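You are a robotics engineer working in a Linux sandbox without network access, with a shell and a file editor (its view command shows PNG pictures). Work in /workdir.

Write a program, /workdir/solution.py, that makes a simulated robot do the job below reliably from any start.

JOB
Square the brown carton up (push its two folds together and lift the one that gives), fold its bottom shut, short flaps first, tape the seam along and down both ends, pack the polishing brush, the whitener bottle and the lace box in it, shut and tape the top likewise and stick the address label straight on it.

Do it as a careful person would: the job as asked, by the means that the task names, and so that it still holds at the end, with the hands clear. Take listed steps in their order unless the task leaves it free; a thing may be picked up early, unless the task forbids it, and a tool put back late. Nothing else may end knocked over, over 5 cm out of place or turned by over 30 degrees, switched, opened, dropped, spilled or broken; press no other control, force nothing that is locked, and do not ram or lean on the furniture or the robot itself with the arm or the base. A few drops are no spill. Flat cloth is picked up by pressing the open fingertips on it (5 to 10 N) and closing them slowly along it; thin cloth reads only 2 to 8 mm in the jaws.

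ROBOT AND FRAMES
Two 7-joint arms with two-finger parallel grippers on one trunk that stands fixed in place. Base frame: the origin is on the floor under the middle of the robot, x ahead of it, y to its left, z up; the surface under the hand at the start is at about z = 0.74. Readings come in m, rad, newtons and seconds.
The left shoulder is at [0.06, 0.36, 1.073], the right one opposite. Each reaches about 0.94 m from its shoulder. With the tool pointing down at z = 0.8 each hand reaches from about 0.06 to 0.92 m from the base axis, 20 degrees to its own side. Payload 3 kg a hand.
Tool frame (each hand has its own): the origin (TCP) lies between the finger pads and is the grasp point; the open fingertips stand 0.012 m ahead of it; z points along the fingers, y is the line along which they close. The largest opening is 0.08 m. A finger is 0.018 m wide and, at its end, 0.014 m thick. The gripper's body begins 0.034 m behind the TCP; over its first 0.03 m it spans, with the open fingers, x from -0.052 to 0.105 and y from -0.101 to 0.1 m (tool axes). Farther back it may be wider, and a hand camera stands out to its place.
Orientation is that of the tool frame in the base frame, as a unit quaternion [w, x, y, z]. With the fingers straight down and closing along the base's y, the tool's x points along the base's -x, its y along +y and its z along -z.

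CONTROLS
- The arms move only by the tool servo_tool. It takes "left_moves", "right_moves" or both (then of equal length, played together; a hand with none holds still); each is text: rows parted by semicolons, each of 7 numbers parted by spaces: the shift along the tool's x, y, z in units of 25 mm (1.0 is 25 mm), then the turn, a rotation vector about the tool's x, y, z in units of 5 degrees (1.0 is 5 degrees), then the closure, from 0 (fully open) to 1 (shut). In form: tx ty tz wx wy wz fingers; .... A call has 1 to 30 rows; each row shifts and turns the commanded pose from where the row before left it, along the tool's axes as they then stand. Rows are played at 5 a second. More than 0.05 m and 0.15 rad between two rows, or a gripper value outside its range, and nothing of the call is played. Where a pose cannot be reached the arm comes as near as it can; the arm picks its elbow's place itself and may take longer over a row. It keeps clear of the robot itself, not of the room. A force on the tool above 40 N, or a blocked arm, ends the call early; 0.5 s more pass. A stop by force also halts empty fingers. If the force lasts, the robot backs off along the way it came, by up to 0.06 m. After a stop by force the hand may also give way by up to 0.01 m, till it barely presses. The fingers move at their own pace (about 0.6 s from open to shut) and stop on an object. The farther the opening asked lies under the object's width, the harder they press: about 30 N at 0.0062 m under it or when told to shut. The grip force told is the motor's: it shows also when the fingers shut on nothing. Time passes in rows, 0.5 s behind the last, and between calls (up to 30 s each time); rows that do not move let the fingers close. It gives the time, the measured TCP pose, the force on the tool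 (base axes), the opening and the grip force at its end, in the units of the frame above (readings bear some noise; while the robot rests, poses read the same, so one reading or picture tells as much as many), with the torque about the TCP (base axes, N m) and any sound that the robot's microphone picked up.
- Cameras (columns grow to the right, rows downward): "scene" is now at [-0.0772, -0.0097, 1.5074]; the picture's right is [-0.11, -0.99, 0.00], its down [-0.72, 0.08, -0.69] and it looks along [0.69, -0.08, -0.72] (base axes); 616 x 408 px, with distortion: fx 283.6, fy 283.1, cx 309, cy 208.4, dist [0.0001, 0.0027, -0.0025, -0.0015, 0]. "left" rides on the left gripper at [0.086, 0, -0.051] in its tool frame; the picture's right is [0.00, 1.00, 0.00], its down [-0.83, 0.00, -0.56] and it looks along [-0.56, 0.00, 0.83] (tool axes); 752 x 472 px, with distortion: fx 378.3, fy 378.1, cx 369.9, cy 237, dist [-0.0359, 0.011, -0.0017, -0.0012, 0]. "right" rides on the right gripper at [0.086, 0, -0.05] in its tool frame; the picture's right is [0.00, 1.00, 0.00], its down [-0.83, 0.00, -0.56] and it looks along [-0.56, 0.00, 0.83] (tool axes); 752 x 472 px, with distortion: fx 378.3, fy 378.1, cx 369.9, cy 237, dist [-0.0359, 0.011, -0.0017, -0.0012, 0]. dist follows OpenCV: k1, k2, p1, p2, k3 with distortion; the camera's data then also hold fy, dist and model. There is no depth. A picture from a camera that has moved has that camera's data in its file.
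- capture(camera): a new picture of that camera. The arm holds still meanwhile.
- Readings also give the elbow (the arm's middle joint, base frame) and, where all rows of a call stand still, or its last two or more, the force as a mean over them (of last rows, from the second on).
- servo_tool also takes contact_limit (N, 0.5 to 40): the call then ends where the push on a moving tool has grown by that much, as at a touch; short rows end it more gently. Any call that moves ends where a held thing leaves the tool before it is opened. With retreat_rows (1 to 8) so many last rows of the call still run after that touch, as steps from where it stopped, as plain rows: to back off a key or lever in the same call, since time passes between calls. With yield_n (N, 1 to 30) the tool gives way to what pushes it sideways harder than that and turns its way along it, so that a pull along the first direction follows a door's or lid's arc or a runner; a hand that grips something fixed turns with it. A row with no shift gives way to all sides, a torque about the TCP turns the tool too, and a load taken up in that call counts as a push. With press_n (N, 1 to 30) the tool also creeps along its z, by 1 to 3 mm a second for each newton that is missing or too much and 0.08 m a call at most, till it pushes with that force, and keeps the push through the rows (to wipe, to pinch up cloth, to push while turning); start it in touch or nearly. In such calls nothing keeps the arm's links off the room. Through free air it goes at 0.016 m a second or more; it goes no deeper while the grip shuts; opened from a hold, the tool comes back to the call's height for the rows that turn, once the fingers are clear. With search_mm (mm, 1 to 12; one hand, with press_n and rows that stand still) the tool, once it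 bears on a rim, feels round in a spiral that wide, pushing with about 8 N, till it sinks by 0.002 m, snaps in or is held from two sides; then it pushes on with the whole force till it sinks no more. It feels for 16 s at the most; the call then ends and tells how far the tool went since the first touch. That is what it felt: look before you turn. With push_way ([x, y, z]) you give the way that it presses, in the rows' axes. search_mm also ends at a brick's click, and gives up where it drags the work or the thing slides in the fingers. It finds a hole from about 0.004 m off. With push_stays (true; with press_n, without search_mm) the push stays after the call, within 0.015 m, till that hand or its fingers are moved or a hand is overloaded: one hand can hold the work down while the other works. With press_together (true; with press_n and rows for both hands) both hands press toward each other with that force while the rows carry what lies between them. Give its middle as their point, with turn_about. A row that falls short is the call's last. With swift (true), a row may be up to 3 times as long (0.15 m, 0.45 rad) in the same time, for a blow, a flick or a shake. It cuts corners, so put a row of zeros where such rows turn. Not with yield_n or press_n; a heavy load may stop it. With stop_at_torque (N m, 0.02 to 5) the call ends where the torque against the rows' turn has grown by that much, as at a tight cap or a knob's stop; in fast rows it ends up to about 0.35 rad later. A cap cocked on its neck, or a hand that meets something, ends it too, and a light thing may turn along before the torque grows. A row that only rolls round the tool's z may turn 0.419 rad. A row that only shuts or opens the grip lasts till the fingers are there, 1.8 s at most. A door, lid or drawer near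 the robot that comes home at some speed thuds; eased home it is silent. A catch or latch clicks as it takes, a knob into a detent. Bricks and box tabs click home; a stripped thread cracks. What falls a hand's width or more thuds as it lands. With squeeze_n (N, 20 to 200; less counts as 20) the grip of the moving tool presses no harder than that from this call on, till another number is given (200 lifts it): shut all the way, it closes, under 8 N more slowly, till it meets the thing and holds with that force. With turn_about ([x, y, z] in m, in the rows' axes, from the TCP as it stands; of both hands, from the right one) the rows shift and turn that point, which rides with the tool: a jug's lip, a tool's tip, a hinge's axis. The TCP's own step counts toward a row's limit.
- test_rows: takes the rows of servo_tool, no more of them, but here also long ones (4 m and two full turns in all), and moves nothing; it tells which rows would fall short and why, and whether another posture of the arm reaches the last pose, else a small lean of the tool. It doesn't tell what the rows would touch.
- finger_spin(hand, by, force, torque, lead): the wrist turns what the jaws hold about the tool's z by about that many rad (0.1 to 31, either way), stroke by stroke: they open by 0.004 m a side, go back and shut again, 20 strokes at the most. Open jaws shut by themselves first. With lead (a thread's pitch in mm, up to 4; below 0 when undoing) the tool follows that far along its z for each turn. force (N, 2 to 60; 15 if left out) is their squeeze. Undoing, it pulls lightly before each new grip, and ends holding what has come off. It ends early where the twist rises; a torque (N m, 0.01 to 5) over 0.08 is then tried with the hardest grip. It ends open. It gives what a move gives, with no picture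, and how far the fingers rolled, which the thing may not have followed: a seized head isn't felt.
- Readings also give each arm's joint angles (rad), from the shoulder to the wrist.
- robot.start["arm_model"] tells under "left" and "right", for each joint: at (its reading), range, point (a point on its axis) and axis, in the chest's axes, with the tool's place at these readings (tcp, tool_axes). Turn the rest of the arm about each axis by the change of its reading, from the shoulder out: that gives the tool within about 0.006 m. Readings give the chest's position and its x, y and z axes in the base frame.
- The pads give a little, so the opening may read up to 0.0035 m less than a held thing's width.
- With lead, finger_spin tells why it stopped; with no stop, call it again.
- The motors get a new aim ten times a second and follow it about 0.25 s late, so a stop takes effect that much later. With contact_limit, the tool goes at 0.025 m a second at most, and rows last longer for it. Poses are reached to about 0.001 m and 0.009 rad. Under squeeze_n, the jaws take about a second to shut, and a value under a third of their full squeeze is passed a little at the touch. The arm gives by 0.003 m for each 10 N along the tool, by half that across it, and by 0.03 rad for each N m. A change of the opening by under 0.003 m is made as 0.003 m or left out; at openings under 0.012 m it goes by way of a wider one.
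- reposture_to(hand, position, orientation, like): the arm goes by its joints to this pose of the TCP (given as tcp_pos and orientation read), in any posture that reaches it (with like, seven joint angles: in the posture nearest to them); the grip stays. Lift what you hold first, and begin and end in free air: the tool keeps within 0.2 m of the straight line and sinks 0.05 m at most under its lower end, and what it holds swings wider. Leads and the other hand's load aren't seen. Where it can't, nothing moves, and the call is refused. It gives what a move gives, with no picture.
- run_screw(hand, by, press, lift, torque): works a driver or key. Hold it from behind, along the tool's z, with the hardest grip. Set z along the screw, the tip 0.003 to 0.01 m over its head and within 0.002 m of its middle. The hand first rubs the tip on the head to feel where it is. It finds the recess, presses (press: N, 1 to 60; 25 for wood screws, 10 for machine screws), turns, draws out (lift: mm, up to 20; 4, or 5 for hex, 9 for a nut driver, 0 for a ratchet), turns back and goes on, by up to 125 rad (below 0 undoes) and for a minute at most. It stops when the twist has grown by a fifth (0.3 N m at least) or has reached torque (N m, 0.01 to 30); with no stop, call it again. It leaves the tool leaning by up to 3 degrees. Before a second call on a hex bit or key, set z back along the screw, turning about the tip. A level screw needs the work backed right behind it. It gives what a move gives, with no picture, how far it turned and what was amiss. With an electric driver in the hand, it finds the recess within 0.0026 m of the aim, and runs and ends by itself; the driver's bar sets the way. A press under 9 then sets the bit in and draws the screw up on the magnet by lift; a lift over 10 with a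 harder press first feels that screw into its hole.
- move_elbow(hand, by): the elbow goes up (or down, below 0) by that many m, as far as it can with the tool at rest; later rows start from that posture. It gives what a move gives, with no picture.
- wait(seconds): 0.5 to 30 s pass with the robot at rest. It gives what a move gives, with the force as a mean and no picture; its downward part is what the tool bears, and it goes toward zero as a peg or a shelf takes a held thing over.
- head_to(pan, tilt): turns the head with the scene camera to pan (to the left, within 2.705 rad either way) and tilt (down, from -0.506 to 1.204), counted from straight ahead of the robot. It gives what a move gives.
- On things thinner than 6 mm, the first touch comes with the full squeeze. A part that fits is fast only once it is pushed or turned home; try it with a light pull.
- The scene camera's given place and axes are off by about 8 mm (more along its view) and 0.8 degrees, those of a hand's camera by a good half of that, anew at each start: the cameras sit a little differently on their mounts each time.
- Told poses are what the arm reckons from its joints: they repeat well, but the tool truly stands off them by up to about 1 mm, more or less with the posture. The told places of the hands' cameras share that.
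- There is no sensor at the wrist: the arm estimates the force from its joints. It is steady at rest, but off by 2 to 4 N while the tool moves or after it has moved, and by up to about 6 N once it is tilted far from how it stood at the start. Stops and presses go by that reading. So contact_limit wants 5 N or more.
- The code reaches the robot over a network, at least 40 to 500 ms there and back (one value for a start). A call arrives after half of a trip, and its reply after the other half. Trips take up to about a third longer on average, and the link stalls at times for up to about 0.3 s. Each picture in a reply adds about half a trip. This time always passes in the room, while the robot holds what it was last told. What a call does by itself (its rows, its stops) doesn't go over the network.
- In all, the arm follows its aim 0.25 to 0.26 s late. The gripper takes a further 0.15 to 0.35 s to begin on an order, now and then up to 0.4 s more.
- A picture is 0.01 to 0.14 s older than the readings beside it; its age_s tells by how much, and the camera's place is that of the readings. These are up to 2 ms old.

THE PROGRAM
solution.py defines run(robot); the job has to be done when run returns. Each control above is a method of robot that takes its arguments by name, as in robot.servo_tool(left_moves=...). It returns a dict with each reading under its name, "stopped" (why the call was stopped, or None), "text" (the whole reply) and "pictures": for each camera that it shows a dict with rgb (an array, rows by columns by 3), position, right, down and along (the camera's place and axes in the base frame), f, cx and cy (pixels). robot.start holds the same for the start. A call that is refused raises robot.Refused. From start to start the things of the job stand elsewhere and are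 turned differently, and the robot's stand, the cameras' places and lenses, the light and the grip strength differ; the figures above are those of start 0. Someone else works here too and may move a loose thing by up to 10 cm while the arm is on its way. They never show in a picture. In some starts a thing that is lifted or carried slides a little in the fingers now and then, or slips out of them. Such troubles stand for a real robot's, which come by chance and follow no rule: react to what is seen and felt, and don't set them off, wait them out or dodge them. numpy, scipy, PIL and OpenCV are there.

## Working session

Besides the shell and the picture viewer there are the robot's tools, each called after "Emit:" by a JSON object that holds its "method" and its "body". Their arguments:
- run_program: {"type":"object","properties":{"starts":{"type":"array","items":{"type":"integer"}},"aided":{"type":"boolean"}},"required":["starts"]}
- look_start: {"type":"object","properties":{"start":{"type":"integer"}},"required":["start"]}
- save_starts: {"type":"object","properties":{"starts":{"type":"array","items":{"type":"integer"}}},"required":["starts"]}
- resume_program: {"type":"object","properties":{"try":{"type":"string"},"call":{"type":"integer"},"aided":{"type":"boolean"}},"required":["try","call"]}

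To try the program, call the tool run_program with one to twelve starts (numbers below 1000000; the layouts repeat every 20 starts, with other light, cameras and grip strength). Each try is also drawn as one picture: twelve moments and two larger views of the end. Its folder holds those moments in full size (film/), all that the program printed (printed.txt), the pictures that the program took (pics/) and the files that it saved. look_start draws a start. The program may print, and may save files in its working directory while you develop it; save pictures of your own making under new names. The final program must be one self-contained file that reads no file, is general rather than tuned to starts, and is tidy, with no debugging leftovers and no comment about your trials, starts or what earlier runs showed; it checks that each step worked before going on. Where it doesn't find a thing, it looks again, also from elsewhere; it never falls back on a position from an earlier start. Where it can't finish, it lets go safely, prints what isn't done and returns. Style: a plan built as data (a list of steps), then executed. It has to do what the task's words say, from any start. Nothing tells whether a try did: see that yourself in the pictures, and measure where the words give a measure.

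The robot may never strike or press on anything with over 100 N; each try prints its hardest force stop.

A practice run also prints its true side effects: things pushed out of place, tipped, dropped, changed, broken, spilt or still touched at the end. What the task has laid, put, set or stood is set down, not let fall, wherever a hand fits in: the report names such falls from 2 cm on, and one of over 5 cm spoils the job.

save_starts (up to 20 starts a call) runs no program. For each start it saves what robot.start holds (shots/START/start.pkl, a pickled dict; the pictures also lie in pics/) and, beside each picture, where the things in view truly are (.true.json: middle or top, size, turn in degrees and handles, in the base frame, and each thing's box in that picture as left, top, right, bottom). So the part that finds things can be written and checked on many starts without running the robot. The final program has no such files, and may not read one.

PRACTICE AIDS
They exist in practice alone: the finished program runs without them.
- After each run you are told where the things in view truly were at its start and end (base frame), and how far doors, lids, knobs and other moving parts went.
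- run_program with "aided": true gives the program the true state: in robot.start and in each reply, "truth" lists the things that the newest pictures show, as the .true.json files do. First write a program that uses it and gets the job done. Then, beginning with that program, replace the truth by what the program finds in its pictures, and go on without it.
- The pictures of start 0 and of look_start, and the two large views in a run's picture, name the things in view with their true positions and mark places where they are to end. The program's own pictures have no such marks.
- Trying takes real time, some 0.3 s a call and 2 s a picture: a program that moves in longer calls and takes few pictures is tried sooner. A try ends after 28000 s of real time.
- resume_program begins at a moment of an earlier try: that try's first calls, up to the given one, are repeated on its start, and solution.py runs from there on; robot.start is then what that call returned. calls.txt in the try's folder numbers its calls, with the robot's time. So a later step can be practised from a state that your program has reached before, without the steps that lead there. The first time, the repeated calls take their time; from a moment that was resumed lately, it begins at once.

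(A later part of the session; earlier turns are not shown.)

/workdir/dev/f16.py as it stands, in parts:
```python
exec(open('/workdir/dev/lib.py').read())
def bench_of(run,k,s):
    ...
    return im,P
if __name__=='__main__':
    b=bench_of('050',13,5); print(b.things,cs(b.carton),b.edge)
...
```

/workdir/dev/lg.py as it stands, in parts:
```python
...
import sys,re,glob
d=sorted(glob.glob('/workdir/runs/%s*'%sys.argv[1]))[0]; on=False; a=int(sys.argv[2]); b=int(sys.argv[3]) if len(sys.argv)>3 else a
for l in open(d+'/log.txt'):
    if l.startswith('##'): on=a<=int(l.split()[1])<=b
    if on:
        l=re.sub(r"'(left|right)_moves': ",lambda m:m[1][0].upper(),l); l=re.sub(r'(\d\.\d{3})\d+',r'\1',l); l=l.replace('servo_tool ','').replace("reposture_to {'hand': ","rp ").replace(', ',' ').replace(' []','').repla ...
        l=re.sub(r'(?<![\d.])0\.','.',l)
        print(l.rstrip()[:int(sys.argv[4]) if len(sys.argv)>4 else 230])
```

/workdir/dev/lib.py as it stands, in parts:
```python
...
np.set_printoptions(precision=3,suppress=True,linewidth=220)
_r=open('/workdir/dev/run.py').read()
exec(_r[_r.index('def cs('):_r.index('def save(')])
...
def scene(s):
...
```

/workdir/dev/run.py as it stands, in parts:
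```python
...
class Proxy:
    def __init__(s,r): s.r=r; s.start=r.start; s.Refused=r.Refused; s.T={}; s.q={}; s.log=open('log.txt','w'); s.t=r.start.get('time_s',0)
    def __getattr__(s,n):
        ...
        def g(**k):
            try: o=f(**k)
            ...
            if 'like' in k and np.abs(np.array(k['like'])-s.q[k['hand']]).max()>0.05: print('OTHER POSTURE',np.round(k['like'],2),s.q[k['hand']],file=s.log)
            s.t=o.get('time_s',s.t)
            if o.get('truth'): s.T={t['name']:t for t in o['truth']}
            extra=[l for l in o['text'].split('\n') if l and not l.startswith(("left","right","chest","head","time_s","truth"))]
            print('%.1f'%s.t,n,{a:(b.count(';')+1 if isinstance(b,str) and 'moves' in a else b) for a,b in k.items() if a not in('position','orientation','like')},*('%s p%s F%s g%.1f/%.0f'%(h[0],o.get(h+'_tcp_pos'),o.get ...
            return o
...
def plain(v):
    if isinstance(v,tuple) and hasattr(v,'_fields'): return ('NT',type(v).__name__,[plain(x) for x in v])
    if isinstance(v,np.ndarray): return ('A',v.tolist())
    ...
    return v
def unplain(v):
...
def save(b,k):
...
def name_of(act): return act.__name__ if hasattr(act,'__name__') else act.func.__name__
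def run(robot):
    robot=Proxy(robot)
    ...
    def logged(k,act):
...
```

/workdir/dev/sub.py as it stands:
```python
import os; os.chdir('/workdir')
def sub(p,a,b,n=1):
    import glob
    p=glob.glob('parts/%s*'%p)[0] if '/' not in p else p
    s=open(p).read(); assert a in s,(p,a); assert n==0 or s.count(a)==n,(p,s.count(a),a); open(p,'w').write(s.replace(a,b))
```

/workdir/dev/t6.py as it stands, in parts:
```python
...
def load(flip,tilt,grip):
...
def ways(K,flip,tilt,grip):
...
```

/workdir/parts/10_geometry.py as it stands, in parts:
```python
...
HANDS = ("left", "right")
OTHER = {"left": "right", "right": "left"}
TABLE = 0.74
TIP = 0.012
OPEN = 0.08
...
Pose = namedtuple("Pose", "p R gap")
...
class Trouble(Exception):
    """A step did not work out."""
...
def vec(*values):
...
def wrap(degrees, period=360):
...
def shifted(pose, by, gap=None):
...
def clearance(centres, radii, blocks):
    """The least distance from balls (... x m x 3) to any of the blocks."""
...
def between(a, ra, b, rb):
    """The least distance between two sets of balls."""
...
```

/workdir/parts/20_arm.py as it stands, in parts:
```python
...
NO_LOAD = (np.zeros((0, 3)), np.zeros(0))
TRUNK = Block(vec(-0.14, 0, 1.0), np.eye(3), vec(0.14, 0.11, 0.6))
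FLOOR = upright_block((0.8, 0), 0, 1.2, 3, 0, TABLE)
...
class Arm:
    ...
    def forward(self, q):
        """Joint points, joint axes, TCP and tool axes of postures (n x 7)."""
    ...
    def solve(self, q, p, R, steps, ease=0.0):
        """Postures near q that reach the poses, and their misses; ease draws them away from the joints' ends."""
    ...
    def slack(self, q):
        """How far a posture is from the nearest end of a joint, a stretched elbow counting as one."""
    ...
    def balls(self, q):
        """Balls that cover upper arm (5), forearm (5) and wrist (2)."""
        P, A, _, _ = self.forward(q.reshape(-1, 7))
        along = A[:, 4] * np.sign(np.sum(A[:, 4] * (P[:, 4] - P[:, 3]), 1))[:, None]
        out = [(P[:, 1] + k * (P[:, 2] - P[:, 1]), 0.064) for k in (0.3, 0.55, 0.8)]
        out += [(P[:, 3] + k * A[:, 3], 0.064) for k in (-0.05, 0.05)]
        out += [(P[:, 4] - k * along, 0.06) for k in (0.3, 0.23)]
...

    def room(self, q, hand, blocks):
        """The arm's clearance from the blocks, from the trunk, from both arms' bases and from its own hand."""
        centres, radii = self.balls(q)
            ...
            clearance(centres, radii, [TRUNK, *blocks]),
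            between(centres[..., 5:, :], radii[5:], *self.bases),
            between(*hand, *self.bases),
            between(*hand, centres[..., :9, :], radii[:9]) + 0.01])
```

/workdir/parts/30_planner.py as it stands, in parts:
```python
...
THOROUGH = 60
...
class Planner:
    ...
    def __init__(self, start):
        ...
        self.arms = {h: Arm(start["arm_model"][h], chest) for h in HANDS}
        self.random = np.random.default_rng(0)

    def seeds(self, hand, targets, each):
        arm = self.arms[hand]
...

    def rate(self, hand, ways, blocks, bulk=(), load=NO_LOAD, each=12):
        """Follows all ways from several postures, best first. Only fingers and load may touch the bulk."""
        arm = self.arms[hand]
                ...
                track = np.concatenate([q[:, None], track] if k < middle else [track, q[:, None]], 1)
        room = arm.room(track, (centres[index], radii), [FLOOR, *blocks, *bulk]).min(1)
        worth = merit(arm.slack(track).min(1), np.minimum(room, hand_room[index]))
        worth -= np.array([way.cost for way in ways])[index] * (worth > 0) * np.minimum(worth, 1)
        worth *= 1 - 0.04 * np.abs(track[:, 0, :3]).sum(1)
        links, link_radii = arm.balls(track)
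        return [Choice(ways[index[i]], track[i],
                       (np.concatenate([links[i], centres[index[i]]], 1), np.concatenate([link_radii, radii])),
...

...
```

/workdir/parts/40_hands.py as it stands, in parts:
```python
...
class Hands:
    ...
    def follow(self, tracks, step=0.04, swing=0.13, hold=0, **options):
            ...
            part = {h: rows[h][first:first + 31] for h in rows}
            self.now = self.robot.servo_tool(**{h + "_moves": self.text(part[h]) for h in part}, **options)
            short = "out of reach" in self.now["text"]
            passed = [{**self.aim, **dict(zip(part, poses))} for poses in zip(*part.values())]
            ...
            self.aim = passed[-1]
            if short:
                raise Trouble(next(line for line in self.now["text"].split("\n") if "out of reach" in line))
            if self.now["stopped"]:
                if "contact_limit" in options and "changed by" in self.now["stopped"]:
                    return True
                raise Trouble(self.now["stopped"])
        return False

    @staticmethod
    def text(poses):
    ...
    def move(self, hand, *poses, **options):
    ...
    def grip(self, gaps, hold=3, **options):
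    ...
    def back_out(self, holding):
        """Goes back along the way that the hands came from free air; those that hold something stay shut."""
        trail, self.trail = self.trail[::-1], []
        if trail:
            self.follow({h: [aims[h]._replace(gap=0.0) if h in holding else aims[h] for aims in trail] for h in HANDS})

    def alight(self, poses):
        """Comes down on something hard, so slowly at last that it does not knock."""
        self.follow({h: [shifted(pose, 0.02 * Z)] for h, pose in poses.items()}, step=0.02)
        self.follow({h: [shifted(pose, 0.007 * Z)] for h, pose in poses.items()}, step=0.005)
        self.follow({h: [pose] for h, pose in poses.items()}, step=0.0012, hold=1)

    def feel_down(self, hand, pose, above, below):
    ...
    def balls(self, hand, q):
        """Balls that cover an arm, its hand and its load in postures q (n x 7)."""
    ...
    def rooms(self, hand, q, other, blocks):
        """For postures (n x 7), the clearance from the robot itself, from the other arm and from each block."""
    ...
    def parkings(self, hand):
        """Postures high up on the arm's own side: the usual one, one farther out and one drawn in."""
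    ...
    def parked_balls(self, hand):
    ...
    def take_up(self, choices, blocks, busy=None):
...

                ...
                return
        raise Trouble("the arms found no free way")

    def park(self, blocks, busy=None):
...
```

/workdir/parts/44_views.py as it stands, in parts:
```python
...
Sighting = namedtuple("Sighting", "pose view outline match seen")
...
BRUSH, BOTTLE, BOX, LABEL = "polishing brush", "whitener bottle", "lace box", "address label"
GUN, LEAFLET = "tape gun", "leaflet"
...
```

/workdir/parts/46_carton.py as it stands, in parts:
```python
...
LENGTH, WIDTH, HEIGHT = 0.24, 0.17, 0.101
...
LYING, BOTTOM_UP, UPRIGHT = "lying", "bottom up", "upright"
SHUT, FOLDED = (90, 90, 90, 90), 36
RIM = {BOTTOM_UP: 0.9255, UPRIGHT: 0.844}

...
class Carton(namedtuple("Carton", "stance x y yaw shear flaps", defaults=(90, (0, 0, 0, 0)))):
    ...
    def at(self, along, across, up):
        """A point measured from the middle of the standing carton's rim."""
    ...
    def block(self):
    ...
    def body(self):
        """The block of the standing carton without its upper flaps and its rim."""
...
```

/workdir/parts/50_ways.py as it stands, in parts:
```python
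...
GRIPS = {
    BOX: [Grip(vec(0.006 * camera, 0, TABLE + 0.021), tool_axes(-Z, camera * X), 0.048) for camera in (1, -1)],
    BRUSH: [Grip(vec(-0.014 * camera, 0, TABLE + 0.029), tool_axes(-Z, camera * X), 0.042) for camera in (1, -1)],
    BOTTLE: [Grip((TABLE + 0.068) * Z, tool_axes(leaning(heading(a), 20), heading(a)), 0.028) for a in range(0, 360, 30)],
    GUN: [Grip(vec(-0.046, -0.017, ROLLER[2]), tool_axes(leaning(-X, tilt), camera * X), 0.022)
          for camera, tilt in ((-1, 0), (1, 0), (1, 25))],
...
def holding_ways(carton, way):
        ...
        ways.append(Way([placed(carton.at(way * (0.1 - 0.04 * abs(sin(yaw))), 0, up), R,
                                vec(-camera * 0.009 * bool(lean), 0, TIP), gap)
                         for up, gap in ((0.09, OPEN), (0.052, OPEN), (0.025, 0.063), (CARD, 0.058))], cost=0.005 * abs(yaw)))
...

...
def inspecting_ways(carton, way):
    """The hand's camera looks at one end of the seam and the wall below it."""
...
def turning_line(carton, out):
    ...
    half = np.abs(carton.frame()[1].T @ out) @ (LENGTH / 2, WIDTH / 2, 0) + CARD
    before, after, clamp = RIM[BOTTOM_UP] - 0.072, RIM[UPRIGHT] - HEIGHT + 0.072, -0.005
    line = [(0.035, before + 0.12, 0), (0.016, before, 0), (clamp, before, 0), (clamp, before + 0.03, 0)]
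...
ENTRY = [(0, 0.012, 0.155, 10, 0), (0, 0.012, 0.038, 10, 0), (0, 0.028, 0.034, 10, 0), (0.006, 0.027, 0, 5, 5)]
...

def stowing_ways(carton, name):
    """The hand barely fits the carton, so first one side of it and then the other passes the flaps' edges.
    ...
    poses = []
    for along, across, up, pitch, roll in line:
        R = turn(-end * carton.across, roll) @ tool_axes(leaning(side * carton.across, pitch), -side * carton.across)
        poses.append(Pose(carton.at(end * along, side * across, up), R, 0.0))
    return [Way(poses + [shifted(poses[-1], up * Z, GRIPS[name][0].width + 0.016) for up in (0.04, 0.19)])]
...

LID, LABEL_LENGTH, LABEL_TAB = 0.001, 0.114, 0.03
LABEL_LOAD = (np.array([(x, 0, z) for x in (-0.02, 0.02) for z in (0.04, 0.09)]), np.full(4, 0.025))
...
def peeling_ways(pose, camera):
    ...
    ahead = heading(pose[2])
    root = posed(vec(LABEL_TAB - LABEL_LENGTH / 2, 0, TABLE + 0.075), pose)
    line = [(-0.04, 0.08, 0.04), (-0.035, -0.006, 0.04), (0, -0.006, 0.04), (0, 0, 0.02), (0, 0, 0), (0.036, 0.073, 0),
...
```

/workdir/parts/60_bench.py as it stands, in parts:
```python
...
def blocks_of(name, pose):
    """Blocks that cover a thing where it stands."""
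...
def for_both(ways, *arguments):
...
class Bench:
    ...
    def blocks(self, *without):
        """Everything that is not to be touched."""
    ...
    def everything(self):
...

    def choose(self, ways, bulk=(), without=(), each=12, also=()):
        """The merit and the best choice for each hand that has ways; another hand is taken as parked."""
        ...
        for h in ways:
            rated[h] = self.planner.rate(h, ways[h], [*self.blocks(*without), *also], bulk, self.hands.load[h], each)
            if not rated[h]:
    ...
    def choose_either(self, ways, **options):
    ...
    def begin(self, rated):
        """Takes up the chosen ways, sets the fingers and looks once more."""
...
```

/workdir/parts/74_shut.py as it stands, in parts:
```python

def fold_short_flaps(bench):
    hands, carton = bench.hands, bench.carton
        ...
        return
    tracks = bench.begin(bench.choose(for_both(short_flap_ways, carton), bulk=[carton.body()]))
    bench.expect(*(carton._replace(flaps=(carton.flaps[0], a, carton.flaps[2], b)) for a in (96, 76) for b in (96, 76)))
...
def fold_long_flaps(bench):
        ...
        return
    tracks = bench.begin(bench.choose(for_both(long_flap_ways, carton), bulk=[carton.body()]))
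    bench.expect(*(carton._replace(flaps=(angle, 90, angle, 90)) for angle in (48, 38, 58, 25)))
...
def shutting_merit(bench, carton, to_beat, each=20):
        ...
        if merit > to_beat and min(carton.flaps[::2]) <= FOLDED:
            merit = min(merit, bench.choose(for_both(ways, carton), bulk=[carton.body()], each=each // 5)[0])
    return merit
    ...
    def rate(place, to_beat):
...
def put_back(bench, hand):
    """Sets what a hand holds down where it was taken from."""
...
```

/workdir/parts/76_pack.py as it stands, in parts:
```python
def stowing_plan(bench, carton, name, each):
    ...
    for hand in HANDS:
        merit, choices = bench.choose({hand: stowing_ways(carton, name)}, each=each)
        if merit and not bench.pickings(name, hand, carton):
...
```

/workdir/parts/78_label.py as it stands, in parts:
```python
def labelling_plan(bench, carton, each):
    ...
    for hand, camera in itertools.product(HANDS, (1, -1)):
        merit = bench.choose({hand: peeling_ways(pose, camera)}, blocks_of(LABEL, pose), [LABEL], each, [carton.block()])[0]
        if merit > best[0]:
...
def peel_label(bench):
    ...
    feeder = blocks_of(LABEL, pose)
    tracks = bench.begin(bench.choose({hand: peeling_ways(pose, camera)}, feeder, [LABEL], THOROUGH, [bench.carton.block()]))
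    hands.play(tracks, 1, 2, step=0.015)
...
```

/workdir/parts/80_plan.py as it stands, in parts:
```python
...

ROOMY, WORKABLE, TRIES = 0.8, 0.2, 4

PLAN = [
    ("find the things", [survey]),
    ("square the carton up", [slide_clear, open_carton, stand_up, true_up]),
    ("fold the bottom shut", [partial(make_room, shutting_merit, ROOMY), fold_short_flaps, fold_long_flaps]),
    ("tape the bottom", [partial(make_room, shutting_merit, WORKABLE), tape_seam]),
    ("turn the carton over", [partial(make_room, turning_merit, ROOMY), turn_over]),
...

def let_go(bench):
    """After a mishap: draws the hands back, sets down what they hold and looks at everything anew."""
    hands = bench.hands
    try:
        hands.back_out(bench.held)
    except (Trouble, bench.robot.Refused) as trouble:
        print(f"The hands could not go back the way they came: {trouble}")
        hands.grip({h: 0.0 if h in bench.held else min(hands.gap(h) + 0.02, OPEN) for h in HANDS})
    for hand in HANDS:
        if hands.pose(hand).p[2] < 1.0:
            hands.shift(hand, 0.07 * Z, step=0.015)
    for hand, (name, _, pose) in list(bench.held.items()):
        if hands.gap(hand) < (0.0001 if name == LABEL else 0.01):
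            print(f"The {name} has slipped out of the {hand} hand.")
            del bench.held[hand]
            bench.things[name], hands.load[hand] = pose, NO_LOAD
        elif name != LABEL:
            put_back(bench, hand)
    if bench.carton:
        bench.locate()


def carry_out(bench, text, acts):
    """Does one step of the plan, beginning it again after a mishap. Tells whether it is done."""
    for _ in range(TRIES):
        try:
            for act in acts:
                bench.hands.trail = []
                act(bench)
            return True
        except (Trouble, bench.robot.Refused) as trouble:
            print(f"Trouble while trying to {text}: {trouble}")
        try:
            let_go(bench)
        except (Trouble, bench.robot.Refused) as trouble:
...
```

View /workdir/runs/066_start21/film.png

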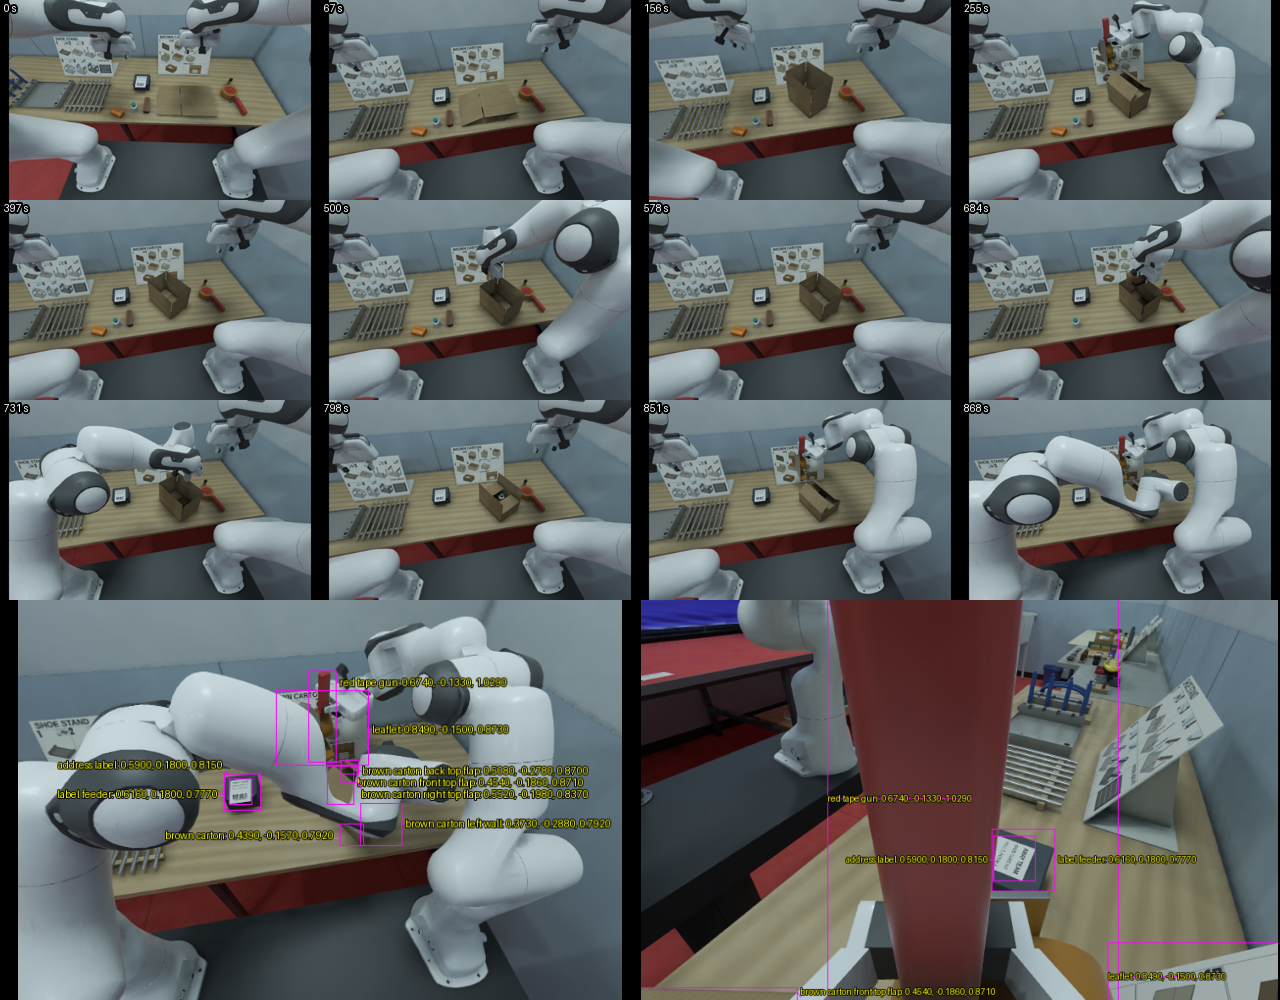

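```bash
cd /workdir; cat > dev/ctx.py <<'EOF'
#!/usr/bin/env python3
# ctx.py RUN_startS [nth FAILED] [lines before] [after] [width]
import sys,re,glob
a=sys.argv; d=glob.glob('/workdir/runs/%s'%a[1].replace(':','_start'))[0]; L=open(d+'/log.txt').read().split('\n')
n,before,after,w=[int(x) for x in a[2:]]+[0,6,0,210][len(a)-2:]
i=[k for k,l in enumerate(L) if l.startswith('FAILED')][n] if n<50 else next(k for k,l in enumerate(L) if re.match(r'\d+\.\d ',l) and float(l.split()[0])>=n)
for l in L[i-before:i+1+after]:
    l=re.sub(r"'(left|right)_moves': ",lambda m:m[1][0].upper(),l); l=re.sub(r'(\d\.\d{3})\d+',r'\1',l); l=l.replace('servo_tool ','').replace("reposture_to {'hand': ","rp ").replace(', ',' ').replace(' []','').replace("{'camera': ",'').replace('array','')
    print(re.sub(r'(?<![\d.])0\.','.',l)[:w])
EOF
chmod +x dev/ctx.py; grep -h REFUSED runs/066_start27/log.txt | head -1 | cut -c130-; grep -h REFUSED runs/066_start32/log.txt | head -1 | cut -c130-;  dev/ctx.py 066:27 0 7 -1 130; echo; dev/ctx.py 066:21 2 5 -1 130; echo; dev/ctx.py 066:21 3 3 -1 130; echo; dev/ctx.py 066:36 0 3 -1 130
```

```text
 0.383]), 'like': array([ 0.499,  0.695,  0.954,  1.967, -1.725,  1.122, -2.058])} from [0.319, 0.037, 0.361, 2.149, -0.878, 1.278, -1.065] it found no way there; nothing moved
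 -0.   ]), 'like': array([ 1.23 , -0.75 , -1.536,  2.92 , -1.308,  0.783,  1.098])} from [0.543, -0.656, -0.75, 2.627, -0.632, 1.087, 0.482] it found no way there; nothing moved
50.5 {L3 R3} l p[.347 .024 .864] F[1.8 -1.3 -2.2] g.0/17 r p[.527 -.393 .869] F[-.8 .9 1.8] g.0/17
50.5 capture 'scene'} [.405 -.106 .742] -68.0/0 LW=2
53.2 {L6 R6} l p[.347 .024 .753] F[1.6 -1.1 -1.6] g.0/17 r p[.526 -.393 .759] F[.7 -.8 1.1] g.0/17
55.0 {L6 R6} l p[.352 .013 .753] F[-4.3 13.7 1.9] g.0/17 r p[.522 -.381 .761] F[6.1 -15.4 .6] g.0/17
58.3 {L13 R13} l p[.352 .011 .753] F[-3.0 8.2 -.4] g.0/17 r p[.519 -.375 .815] F[2.4 -8.1 1.4] g.0/17
64.7 {L29 R29} l p[.344 .031 .754] F[-1.4 4.1 .9] g.0/17 r p[.463 -.246 .925] F[.8 -3.8 4.4] g.0/17
66.4 {L16 R16} l p[.354 .009 .754] F[1.6 -2.5 -1.4] g9.9/0 r p[.492 -.310 .906] F[-.3 -2.2 -.9] g.0/18 ['stops so far: 1 the harde

587.8 capture 'right'} [.442 -.158 .792] 27.0/90 
lace box seen [ -.001   .001 179.753] .965 1.011
590.1 {R4} l p[.419 .399 1.199] F[.3 .6 -.7] g.0/25 r p[.348 .319 .816] F[.4 .0 2.0] g72.2/0 ['stops so far: 2']
593.1 {R12 'contact_limit': 10} l p[.42 .399 1.199] F[.3 .8 -.7] g.0/25 r p[.348 .319 .760] F[1.7 -1.0 1.8] g72.2/0 ['stops so far
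597.5 {R7 'squeeze_n': 20} l p[.42 .399 1.199] F[.4 .9 -.7] g.0/25 r p[.348 .319 .761] F[1.9 -.7 1.8] g.0/0 ['stops so far: 2']

858.1 rp 'left'} l p[.389 -.268 .936] F[-.2 .5 .5] g80.0/0 r p[.655 -.143 1.077] F[2.4 -.4 -4.9] g22.0/32 ['stops so far: 2']
859.1 {L2} l p[.390 -.268 .898] F[-1.0 .4 3.5] g80.0/0 r p[.656 -.142 1.076] F[2.1 -1.2 -4.5] g22.0/32 ['stops so far: 2']
862.5 {L14} l p[.390 -.272 .857] F[-.6 -.6 34.2] g58.1/0 r p[.655 -.142 1.077] F[1.8 -1.4 -4.7] g22.0/32 ['stops so far: 2']

389.8 rp 'left'} l p[.471 -.124 1.017] F[-.2 .2 -.1] g79.5/0 r p[.179 -.085 1.158] F[-2.2 -.2 -2.9] g22.0/34
391.0 {L2} l p[.471 -.124 .980] F[1.8 -.1 2.5] g79.5/0 r p[.179 -.085 1.158] F[-2.0 -.3 -2.8] g22.0/34
394.5 {L14} l p[.471 -.127 .945] F[-1.6 .7 8.1] g57.8/1 r p[.179 -.085 1.158] F[-1.5 -.2 -2.2] g22.0/34 ['stops so far: 1 the hard
```

```bash
cd /workdir; cat > dev/f20.py <<'EOF'
exec(open('/workdir/dev/lib.py').read())
import re
b=scene(1); H=b.hands
def parts(h,q):
    arm=b.planner.arms[h]; q=np.array(q)[None]; own,whole=H.balls(h,q); c,r=arm.balls(q)
    other=H.parked_balls(OTHER[h])
    return 'trunk %.3f link-base %.3f hand-base %.3f hand-own %.3f hand-trunk %.3f other %.3f slack %.2f'%(clearance(c,r,[TRUNK])[0],between(c[...,5:,:],r[5:],*arm.bases)[0],between(*own,*arm.bases)[0],between(*own,c[...,:9,:],r[:9])[0],clearance(*own,[TRUNK])[0],between(*whole,*other)[0],arm.slack(q)[0])
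seen=set()
for f in sorted(glob.glob('/workdir/runs/*/log.txt')):
    for l in open(f):
        if l.startswith('REFUSED rep'):
            h=re.search(r"'hand': '(\w+)'",l)[1]; q=eval(re.search(r"'like': array\((\[.*?\])",l)[1]); fr=re.search(r"from (\[.*?\]|None)",l)[1]
            k=(h,tuple(np.round(q,1)))
            if k in seen: continue
            seen.add(k); print(f[14:25],h[0],np.round(q,2),parts(h,q),l[l.rindex(']')+1:].strip()[:28])
for h in HANDS: print(np.round(b.planner.arms[h].low,2),np.round(b.planner.arms[h].high,2))
EOF
python3 dev/f20.py; grep -n "^ *[0-9]* 6[4-6]\.[0-9] s" runs/066_start27/calls.txt
```

```text
066_start27 l [ 0.5   0.7   0.95  1.97 -1.72  1.12 -2.06] trunk 0.115 link-base 0.111 hand-base 0.034 hand-own 0.106 hand-trunk 0.107 other 0.094 slack 0.85 it found no way there; nothi
066_start27 l [ 0.52  0.64  0.88  1.98 -1.66  1.12 -2.  ] trunk 0.128 link-base 0.126 hand-base 0.044 hand-own 0.105 hand-trunk 0.122 other 0.108 slack 0.86 it found no way there; nothi
066_start27 l [ 0.57  0.63  0.86  1.97 -1.67  1.06 -2.05] trunk 0.116 link-base 0.111 hand-base 0.034 hand-own 0.103 hand-trunk 0.107 other 0.094 slack 0.85 it found no way there; nothi
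066_start27 l [ 0.54  0.66  0.9   1.96 -1.7   1.08 -2.05] trunk 0.116 link-base 0.111 hand-base 0.033 hand-own 0.104 hand-trunk 0.107 other 0.094 slack 0.85 it found no way there; nothi
066_start32 r [ 1.23 -0.75 -1.54  2.92 -1.31  0.78  1.1 ] trunk 0.249 link-base 0.036 hand-base 0.120 hand-own 0.091 hand-trunk 0.322 other 0.616 slack 0.12 it found no way there; nothi
066_start32 r [ 1.14 -0.75 -1.44  2.88 -1.23  0.83  1.03] trunk 0.246 link-base 0.049 hand-base 0.139 hand-own 0.093 hand-trunk 0.350 other 0.626 slack 0.15 it found no way there; nothi
066_start32 r [ 1.13 -0.74 -1.52  2.94 -1.3   0.77 -2.91] trunk 0.245 link-base 0.032 hand-base 0.161 hand-own 0.091 hand-trunk 0.338 other 0.638 slack 0.10 it found no way there; nothi
066_start32 r [ 1.04 -0.7  -1.41  2.9  -1.2   0.79 -2.75] trunk 0.240 link-base 0.045 hand-base 0.177 hand-own 0.092 hand-trunk 0.374 other 0.635 slack 0.14 it found no way there; nothi
066_start32 r [ 1.23 -0.74 -1.54  2.92 -1.3   0.78  1.09] trunk 0.249 link-base 0.036 hand-base 0.120 hand-own 0.091 hand-trunk 0.322 other 0.617 slack 0.12 it found no way there; nothi
066_start32 r [-2.    0.84  1.59  2.93 -1.36  0.86 -2.88] trunk 0.252 link-base 0.033 hand-base 0.161 hand-own 0.095 hand-trunk 0.338 other 0.638 slack 0.11 it found no way there; nothi
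066_start32 r [-1.86  0.74  1.53  2.85 -1.27  0.87 -2.74] trunk 0.250 link-base 0.058 hand-base 0.187 hand-own 0.095 hand-trunk 0.365 other 0.638 slack 0.19 it found no way there; nothi
[-2.86 -1.73 -2.86  0.1  -2.86 -0.58 -3.65] [2.86 1.73 2.86 3.04 2.86 3.12 2.08]
[-2.86 -1.73 -2.86  0.1  -2.86 -0.58 -3.65] [2.86 1.73 2.86 3.04 2.86 3.12 2.08]
30:30 64.7 s servo_tool
31:31 66.4 s servo_tool
32:32 66.5 s capture
```

```bash
cd /workdir; cat >> dev/f20.py <<'EOF'
print()
def housing(h,q):
    P,A,_,_=b.planner.arms[h].forward(np.array(q)[None]); return np.stack([P[:,1]+k*A[:,1] for k in(-0.07,0.07)],1),np.full(2,0.06)
for h,q in (('left',[0.5,0.7,0.95,1.97,-1.72,1.12,-2.06]),('left',[0.52,0.64,0.88,1.98,-1.66,1.12,-2.]),('right',[1.23,-0.75,-1.54,2.92,-1.31,0.78,1.1]),('right',[1.04,-0.7,-1.41,2.9,-1.2,0.79,-2.75]),('right',[-1.86,0.74,1.53,2.85,-1.27,0.87,-2.74])):
    arm=b.planner.arms[h]; own,whole=H.balls(h,np.array(q)[None]); o=OTHER[h]
    print(h,'own',between(whole[0][:,5:],whole[1][5:],*housing(h,q)),'other',between(*whole,*housing(o,H.parkings(o)[0])))
    print(arm.forward(np.array(q)[None])[0][0].round(3).tolist())
EOF
python3 dev/f20.py | tail -10
```

```text
left own [0.238] other [-0.004]
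[[0.06, 0.36, 1.073], [0.06, 0.36, 1.073], [0.239, 0.262, 1.315], [0.239, 0.186, 1.284], [0.198, -0.149, 1.083], [0.198, -0.149, 1.083], [0.222, -0.235, 0.977]]
left own [0.237] other [0.01]
[[0.06, 0.36, 1.073], [0.06, 0.36, 1.073], [0.224, 0.266, 1.326], [0.229, 0.19, 1.295], [0.212, -0.142, 1.087], [0.212, -0.142, 1.087], [0.245, -0.223, 0.979]]
right own [-0.003] other [0.567]
[[0.06, -0.36, 1.073], [0.06, -0.36, 1.073], [-0.012, -0.563, 1.304], [0.066, -0.589, 1.306], [0.304, -0.411, 1.048], [0.304, -0.411, 1.048], [0.358, -0.342, 0.942]]
right own [0.01] other [0.583]
[[0.06, -0.36, 1.073], [0.06, -0.36, 1.073], [-0.043, -0.536, 1.315], [0.032, -0.568, 1.323], [0.305, -0.44, 1.071], [0.305, -0.44, 1.071], [0.371, -0.385, 0.962]]
right own [0.016] other [0.585]
[[0.06, -0.36, 1.073], [0.06, -0.36, 1.073], [-0.001, -0.564, 1.306], [0.078, -0.59, 1.304], [0.324, -0.427, 1.045], [0.324, -0.427, 1.045], [0.373, -0.368, 0.93]]
```

```bash
cd /workdir; dev/ctx.py 066:36 1 9 -1 150; python3 - <<'EOF'
from PIL import Image
im=Image.open('/workdir/runs/066_start36/film.png'); im.crop((0,400,1280,1000)).save('/workdir/my/m.png')
EOF
```

```text
394.5 capture 'scene'} [.359 -.201 .877] -9.0/90 BBF=88 FBF=88 LBF=93 LW=88
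#= 3 tape_seam t=394 real 46 cpu 3 bottom up .373 -.115 yaw -9.1 sh 88.4 fl [50. 96. 49. 90.] | [.359 -.201 .877] -9.0/90 BBF=88 FBF=88 LBF=93 LW=88
398.5 {L10 R10} l p[.469 -.125 1.014] F[-.6 -.6 -.4] g80.0/0 r p[.179 -.085 1.158] F[-1.6 .3 -1.8] g22.0/34 ['stops so far: 1 the hardest at 48 N']
401.8 rp 'left'} l p[.435 .069 1.083] F[-.8 -.1 -1.3] g80.0/0 r p[.179 -.085 1.158] F[-.2 -.6 -3.0] g22.0/34 ['stops so far: 1 the hardest at 48 N']
404.0 rp 'left'} l p[.419 .4 1.200] F[.0 .0 -.2] g80.0/0 r p[.179 -.085 1.158] F[-.7 -1.5 -2.3] g22.0/34 ['stops so far: 1 the hardest at 48 N']
405.7 rp 'right'} l p[.42 .4 1.199] F[1.1 -.8 -1.2] g80.0/0 r p[.144 .025 1.113] F[-.3 .9 -2.0] g22.0/34 ['stops so far: 1 the hardest at 48 N']
OTHER POSTURE [.35 .18 .81 1.76 .67 1.62 .17] [.382 .215 .792 1.742 .536 1.792 .19]
407.3 rp 'right'} l p[.42 .399 1.2] F[-1.4 -1.1 -2.4] g80.0/0 r p[.164 .137 1.152] F[6.0 -7.6 -2.9] g24.8/34 ['the left upper arm leant on something u
## 3 make_room
```

View /workdir/my/m.png

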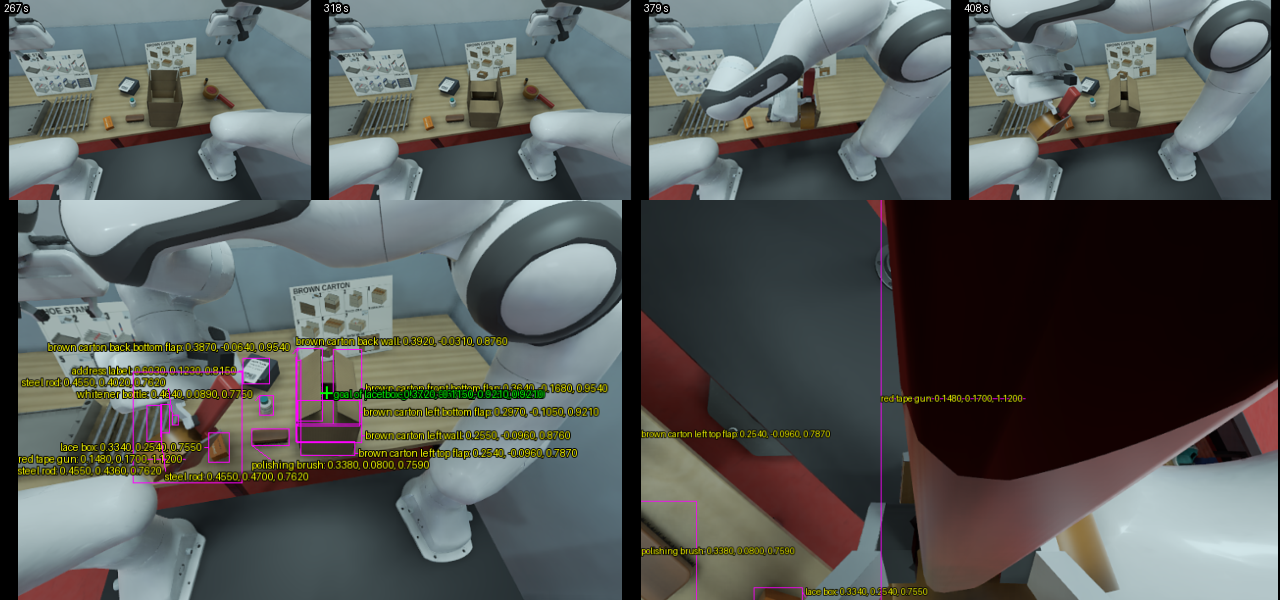

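```bash
cd /workdir; python3 - <<'EOF'
exec(open('/workdir/dev/sub.py').read())
# shoulder housing
sub('20','''"""Balls that cover upper arm (5), forearm (5) and wrist (2)."""''','''"""Balls that cover shoulder (2), upper arm (5), forearm (5) and wrist (2)."""''')
sub('20','''        out = [(P[:, 1] + k * (P[:, 2] - P[:, 1]), 0.064) for k in (0.3, 0.55, 0.8)]
''','''        out = [(P[:, 1] + k * A[:, 1], 0.075) for k in (-0.07, 0.07)]
        out += [(P[:, 1] + k * (P[:, 2] - P[:, 1]), 0.064) for k in (0.3, 0.55, 0.8)]
''')
sub('20','''        """The arm's clearance from the blocks, from the trunk, from both arms' bases and from its own hand."""''','''        """The arm's clearance from the blocks, from the trunk, from both arms' bases, from itself and from its hand."""''')
sub('20','''            between(centres[..., 5:, :], radii[5:], *self.bases),
''','''            between(centres[..., 7:, :], radii[7:], *self.bases),
            between(centres[..., 9:, :], radii[9:], centres[..., :2, :], radii[:2]),
''')
sub('20','''            between(*hand, centres[..., :9, :], radii[:9]) + 0.01])''','''            between(*hand, centres[..., :11, :], radii[:11] - 0.01 * (np.arange(11) > 1))])''')
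# aloof, shunning
sub('30','''        self.random = np.random.default_rng(0)
''','''        self.random = np.random.default_rng(0)
        self.shunned = {h: [] for h in HANDS}
''')
sub('30','''    def rate(self, hand, ways, blocks, bulk=(), load=NO_LOAD, each=12):
        """Follows all ways from several postures, best first. Only fingers and load may touch the bulk."""''','''    def rate(self, hand, ways, blocks, bulk=(), load=NO_LOAD, each=12, close=()):
        """Follows all ways from several postures, best first.

        Nothing may touch the blocks, only fingers and load the bulk, and only the hand what is close.
        """''')
sub('30','[FLOOR, *blocks, *bulk]).min(1)\n        worth','[FLOOR, *blocks, *bulk, *close]).min(1)\n        worth')
sub('30','''        links, link_radii = arm.balls(track)
''','''        for posture in self.shunned[hand]:
            worth *= np.where(np.abs(track - posture).max(2).min(1) < 0.3, 0.4, 1)
        links, link_radii = arm.balls(track)
''')
sub('60','def choose(self, ways, bulk=(), without=(), each=12, also=()):','def choose(self, ways, bulk=(), without=(), each=12, close=()):')
sub('60','self.planner.rate(h, ways[h], [*self.blocks(*without), *also], bulk, self.hands.load[h], each)','self.planner.rate(h, ways[h], self.blocks(*without), bulk, self.hands.load[h], each, close)')
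sub('78','blocks_of(LABEL, pose), [LABEL], each, [carton.block()])[0]','[*blocks_of(LABEL, pose), carton.block()], [LABEL], each)[0]')
sub('78','feeder, [LABEL], THOROUGH, [bench.carton.block()]))','[*feeder, bench.carton.block()], [LABEL], THOROUGH))')
sub('76','bench.choose({hand: stowing_ways(carton, name)}, each=each)','bench.choose({hand: stowing_ways(carton, name)}, each=each, close=[carton.block()])')
sub('74','''    tracks = bench.begin(bench.choose(for_both(short_flap_ways, carton), bulk=[carton.body()]))''','''    tracks = bench.begin(folding_plan(bench, carton, short_flap_ways, THOROUGH))''')
sub('74','''    tracks = bench.begin(bench.choose(for_both(long_flap_ways, carton), bulk=[carton.body()]))''','''    tracks = bench.begin(folding_plan(bench, carton, long_flap_ways, THOROUGH))''')
sub('74','''bench.choose(for_both(ways, carton), bulk=[carton.body()], each=each // 5)[0])''','''folding_plan(bench, carton, ways, each)[0])''')
sub('74','''def fold_short_flaps(bench):''','''def folding_plan(bench, carton, ways, each):
    return bench.choose(for_both(ways, carton), [carton.body()], each=each // 5, close=[carton.block()])


def fold_short_flaps(bench):''')
sub('40','''            if short:
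                raise Trouble(next(line for line in self.now["text"].split("\\n") if "out of reach" in line))
            if self.now["stopped"]:
                if "contact_limit" in options and "changed by" in self.now["stopped"]:
                    return True
                raise Trouble(self.now["stopped"])
        return False
''','''            if "contact_limit" in options and "changed by" in (self.now["stopped"] or ""):
                return True
            if short or self.now["stopped"]:
                self.fail({h: self.posture(h) for h in part},
                          self.now["stopped"] or next(line for line in self.now["text"].split("\\n") if "out of reach" in line))
        return False

    def fail(self, postures, why):
        """Gives a move up, and has the planner prefer other postures from now on."""
        for hand, posture in postures.items():
            self.planner.shunned[hand].append(posture)
        raise Trouble(why)
''')
sub('40','''                    raise Trouble(self.now["stopped"])
                return np.abs''','''                    self.fail({hand: end}, self.now["stopped"])
                return np.abs''')
sub('40','''        raise Trouble("the arms found no free way")''','''        self.fail({h: choice.postures[0] for h, choice in choices.items()}, "the arms found no free way")''')
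sub('40','''        if trail:
            self.follow({h: [aims[h]._replace(gap=0.0) if h in holding else aims[h] for aims in trail] for h in HANDS})
''','''        try:
            if trail:
                self.follow({h: [aims[h]._replace(gap=0.0) if h in holding else aims[h] for aims in trail] for h in HANDS})
        except Trouble:
            self.grip({h: 0.0 if h in holding else min(self.gap(h) + 0.02, OPEN) for h in HANDS})
            self.follow({h: [shifted(self.aim[h], 0.07 * Z)] for h in HANDS}, step=0.01)
        finally:
            self.trail = []
''')
sub('40','''        trail, self.trail = self.trail[::-1], []
''','''        trail = self.trail[::-1]
''')
# holding edge, rim height
sub('50','vec(-camera * 0.009 * bool(lean), 0, TIP), gap)','vec(camera * 0.009 * bool(lean), 0, TIP), gap)')
sub('46','UPRIGHT: 0.844}','UPRIGHT: 0.8415}')
sub('50','RIM[UPRIGHT] - HEIGHT + 0.072','TABLE + 0.075')
sub('50','LID, LABEL_LENGTH, LABEL_TAB = 0.001, 0.114, 0.03','LABEL_LENGTH, LABEL_TAB = 0.114, 0.03')
sub('50','LID','CARD',0); sub('78','LID','CARD',0)
s=open('parts/50_ways.py').read(); i=s.index('ENTRY = '); j=s.index('def stowing_ways')
s=s[:i]+'''ENTRY = [(0, 0.012, 0.259, 10, 0), (0, 0.012, 0.142, 10, 0), (0, 0.028, 0.138, 10, 0), (0.006, 0.027, 0.104, 5, 5)]
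STOWAGE = {
    BOX: (-1, -1, [*ENTRY, (0.028, 0.0265, 0.064, 0, 18), (0.028, 0.0265, 0.044, 0, 18), (0.028, 0.0265, 0.034, 0, 18)]),
    BRUSH: (1, 1, [*ENTRY, (0.033, 0.0265, 0.064, 0, 18), (0.033, 0.0265, 0.049, 0, 18), (0.021, 0.0265, 0.043, 0, 11),
                   (0.021, 0.0265, 0.036, 0, 11)]),
    BOTTLE: (-1, 1, [(0, 0.052, 0.294, -20, 0), (0, 0.052, 0.159, -20, 0), (0, 0.041, 0.149, -20, 0),
                     (0.022, 0.042, 0.124, -20, 7), (0.023, 0.045, 0.088, -20, 7), (0.018, 0.045, 0.083, -20, 0),
                     (0.018, 0.045, 0.073, -20, 0)]),
}


'''+s[j:]
s=s.replace('''    for along, across, up, pitch, roll in line:''','''    for along, across, height, pitch, roll in line:''').replace('Pose(carton.at(end * along, side * across, up), R, 0.0)','Pose(carton.at(end * along, side * across, TABLE + height - RIM[UPRIGHT]), R, 0.0)')
open('parts/50_ways.py','w').write(s)
s=open('parts/80_plan.py').read(); i=s.index('def let_go'); j=s.index('def run(')
s=s[:i]+'''def let_go(bench):
    """After a mishap: draws the hands back, sets down what they hold and looks at everything anew."""
    hands = bench.hands
    hands.back_out(bench.held)
    bench.rated = {}
    for hand, (name, _, pose) in list(bench.held.items()):
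        if hands.gap(hand) < (0.0001 if name == LABEL else 0.01):
            print(f"The {name} has slipped out of the {hand} hand.")
            del bench.held[hand]
            bench.things[name], hands.load[hand] = pose, NO_LOAD
        elif name != LABEL:
            put_back(bench, hand)
    if bench.carton:
        bench.locate()


def carry_out(bench, text, acts):
    """Does one step of the plan, letting go and beginning it again after a mishap. Tells whether it is done."""
    bench.planner.shunned = {h: [] for h in HANDS}
    for attempt in range(TRIES + 1):
        try:
            if attempt:
                let_go(bench)
            if attempt < TRIES:
                for act in acts:
                    bench.hands.trail = []
                    act(bench)
                return True
        except (Trouble, bench.robot.Refused) as trouble:
            print(f"Trouble while trying to {text}: {trouble}")
    return False


'''+s[j:]
s=s.replace('0.8, 0.2, 4','0.8, 0.2, 5')
open('parts/80_plan.py','w').write(s)
sub('dev/run.py',"""            s.t=o.get('time_s',s.t)
""","""            s.t=o.get('time_s',s.t)
            if n!='capture': print(n,s.t,s.q,file=s.ql,flush=True)
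""")
sub('dev/run.py',"s.log=open('log.txt','w');","s.log=open('log.txt','w'); s.ql=open('joints.txt','w');")
sub('dev/run.py','''"time_s","truth"))]''','''"time_s","truth","stops so far"))]''')
EOF
cat > dev/dry.py <<'EOF'
# dry.py layouts... : the whole plan with kinematics only
exec(open('/workdir/dev/lib.py').read())
import os,io,contextlib
class Refused(Exception): pass
def dry(s,first=1,last=12,b=None):
    b=b or scene(s); H=b.hands; b.robot.Refused=Refused; b.robot.log=open(os.devnull,'w'); out=[]
    Q={h:H.parkings(h)[0] for h in HANDS}
    def fk(h): _,_,p,R=b.planner.arms[h].forward(Q[h][None]); return Pose(p[0],R[0],H.aim[h].gap)
    H.pose=fk; H.posture=lambda h:Q[h]; H.wait=lambda t:None; H.force=lambda h:np.zeros(3)
    for h in HANDS: H.aim[h]=fk(h)._replace(gap=OPEN)
    def gap(h):
        if H.aim[h].gap>0: return H.aim[h].gap
        if h in b.held: return 0.0003 if b.held[h][0]==LABEL else b.held[h][1].width
        p=H.aim[h].p
        for n,t in b.things.items():
            if n==LABEL:
                if math.dist(p[:2],t[:2])<0.06 and p[2]<1.01 and abs(H.aim[h].R[2,2])<0.8: return 0.0003
            elif math.dist(p[:2],t[:2])<(0.06 if n==GUN else 0.02) and p[2]<0.82: return GRIPS[n][0].width
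        return 0.003
    H.gap=gap
    def follow(tracks,step=0.04,swing=0.13,hold=0,**o):
        for goals in zip(*tracks.values()):
            legs={h:(H.aim[h],g,Rotation.from_matrix(H.aim[h].R.T@g.R).as_rotvec()) for h,g in zip(tracks,goals)}
            n=max(math.ceil(max(np.linalg.norm(g.p-a.p)/0.03,np.linalg.norm(w)/0.13,0.5)) for a,g,w in legs.values())
            for k in np.arange(1,n+1)/n:
                H.trail.append(dict(H.aim))
                for h,(a,g,w) in legs.items():
                    P=Pose(a.p+(g.p-a.p)*k,a.R@Rotation.from_rotvec(w*k).as_matrix(),g.gap)
                    q,miss=b.planner.arms[h].solve(Q[h][None],P.p[None],P.R[None],4)
                    if miss[0]>0.003: H.fail({h:Q[h]},h+' out of reach')
                    Q[h]=q[0]; H.aim[h]=P
                room=min(H.rooms(h,Q[h][None],Q[OTHER[h]],[]).min() for h in HANDS)
                if room<-0.015: H.fail({h:Q[h] for h in tracks},'meets the robot %.3f'%room)
        return False
    def swing(h,end,pose=None): Q[h]=end; H.aim[h]=(pose or fk(h))._replace(gap=H.aim[h].gap); return True
    H.follow=follow; H.swing=swing; H.feel_down=lambda h,pose,a,bl:(follow({h:[pose]}),0.006*(abs(pose.R[2,2])<0.8))[1]
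    def locate(): H.park(b.everything()); b.maybe=[b.carton]; return b.carton
    b.locate=locate; b.recheck=lambda:None; b.view=lambda c='scene':None
    b.sight=lambda v,n,near=None,seen=0:Sighting(b.things[n].copy(),None,None,1,1)
    tu=b.take_up
    def take_up(rated,busy=None): out.append('%.1f'%rated[0]); return tu(rated,busy)
    b.take_up=take_up
    g=globals()
    def check_tape(bench):
        for way in (1,-1): bench.take_up(bench.choose_either(inspecting_ways(bench.carton,way),bulk=[bench.carton.block()]))
    def press_down(bench,choice):
        H.grip({'left':choice.way.poses[0].gap}); hover,*down=bench.take_up((choice.merit,{'left':choice}),busy='right')['left']; H.move('left',*down); return hover
    def sliding(top,by):
        b.slid=top,by; return g['_sliding'](top,by)
    g.setdefault('_sliding',sliding_ways); g.setdefault('_slide_free',slide_free)
    def slide(bench,hand,name): g['_slide_free'](bench,hand,name); b.things[name]=b.things[name]+b.slid[1]; out.append('slid')
    g.update(check_tape=check_tape,press_down=press_down,sliding_ways=sliding,slide_free=slide,label_on_top=lambda bench:vec(*bench.locate().at(0,-0.041,0)[:2],bench.carton.yaw))
    t00=time.process_time(); ok=True
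    for k,(text,acts) in list(enumerate(PLAN))[first:last]:
        def wrapd(act):
            def f(b):
                c=b.carton; t0=time.process_time(); act(b); name=getattr(act,'__name__',None) or act.func.__name__
                if name in('make_room','slide_clear') and c is not b.carton: out.append('@(%.2f %.2f %.0f)'%(b.carton.x,b.carton.y,wrap(b.carton.yaw,180)))
                if time.process_time()-t0>15: out.append('%ds'%(time.process_time()-t0))
            return f
        out.append('|%d'%k); buf=io.StringIO()
        with contextlib.redirect_stdout(buf): ok=carry_out(b,text,[wrapd(a) for a in acts])
        if buf.getvalue(): out.append(str([l.split(': ',1)[-1][:44] for l in buf.getvalue().strip().split('\n')][:3]))
        if not ok: break
        pickle.dump(plain({a:v for a,v in vars(b).items() if a in('mounts','table','fixed','carton','maybe','things','held','homes')}),open(f'/workdir/my/dry{s}_{k+1}.pkl','wb'))
    # the weakest merit of each step only
    line=[];low=None
    for w in out:
        if w[0].isdigit() and w[-1]!='s': low=min(low or 9,float(w))
        else:
            if w[0]=='|' and low is not None: line.append('%.1f'%low); low=None
            line.append(w)
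    print(s,'OK' if ok else 'FAIL','%ds'%(time.process_time()-t00),' '.join(line).replace('| ','|'),low,flush=True)
def dried(s,k):
    b=scene(s); vars(b).update(unplain(pickle.load(open(f'/workdir/my/dry{s}_{k}.pkl','rb')))); return b
if __name__=='__main__':
    for s in sys.argv[1:]:
        s,_,k=s.partition(':')
        dry(int(s),int(k),b=dried(int(s),int(k))) if k else dry(int(s))
EOF
cat > dev/bg.sh <<'EOF'
#!/bin/bash
# bg.sh script args... : two at a time, output in my/bg.txt
export OMP_NUM_THREADS=1 OPENBLAS_NUM_THREADS=1; f=$1; shift; : > /workdir/my/bg.txt
printf '%s\n' ${@:-$(seq 0 19)} | xargs -P2 -I{} sh -c "timeout 900 python3 $f {} >> /workdir/my/bg.txt 2>&1 || echo {} TIMEOUT/CRASH >> /workdir/my/bg.txt"; sort -s -n -k1,1 /workdir/my/bg.txt
EOF
chmod +x dev/bg.sh; time dev/bg.sh dev/dry.py 5 1
```

```text
1 OK 321s |1 0.5 |2 @(0.52 -0.16 30) 0.9 |3 1.1 |4 1.3 |5 @(0.52 -0.16 80) 246s 1.0 |6 @(0.43 -0.20 0) 53s 0.4 |7 1.0 |8 0.9 |9 1.1 |10 1.4 |11 1.4
5 FAIL 33s |1 @(0.50 -0.36 57) ['there is no room to square the carton', 'there is no room to square the carton', 'there is no room to square the carton'] 1.0
real	5m30.038s
user	5m55.528s
sys	0m0.894s
```

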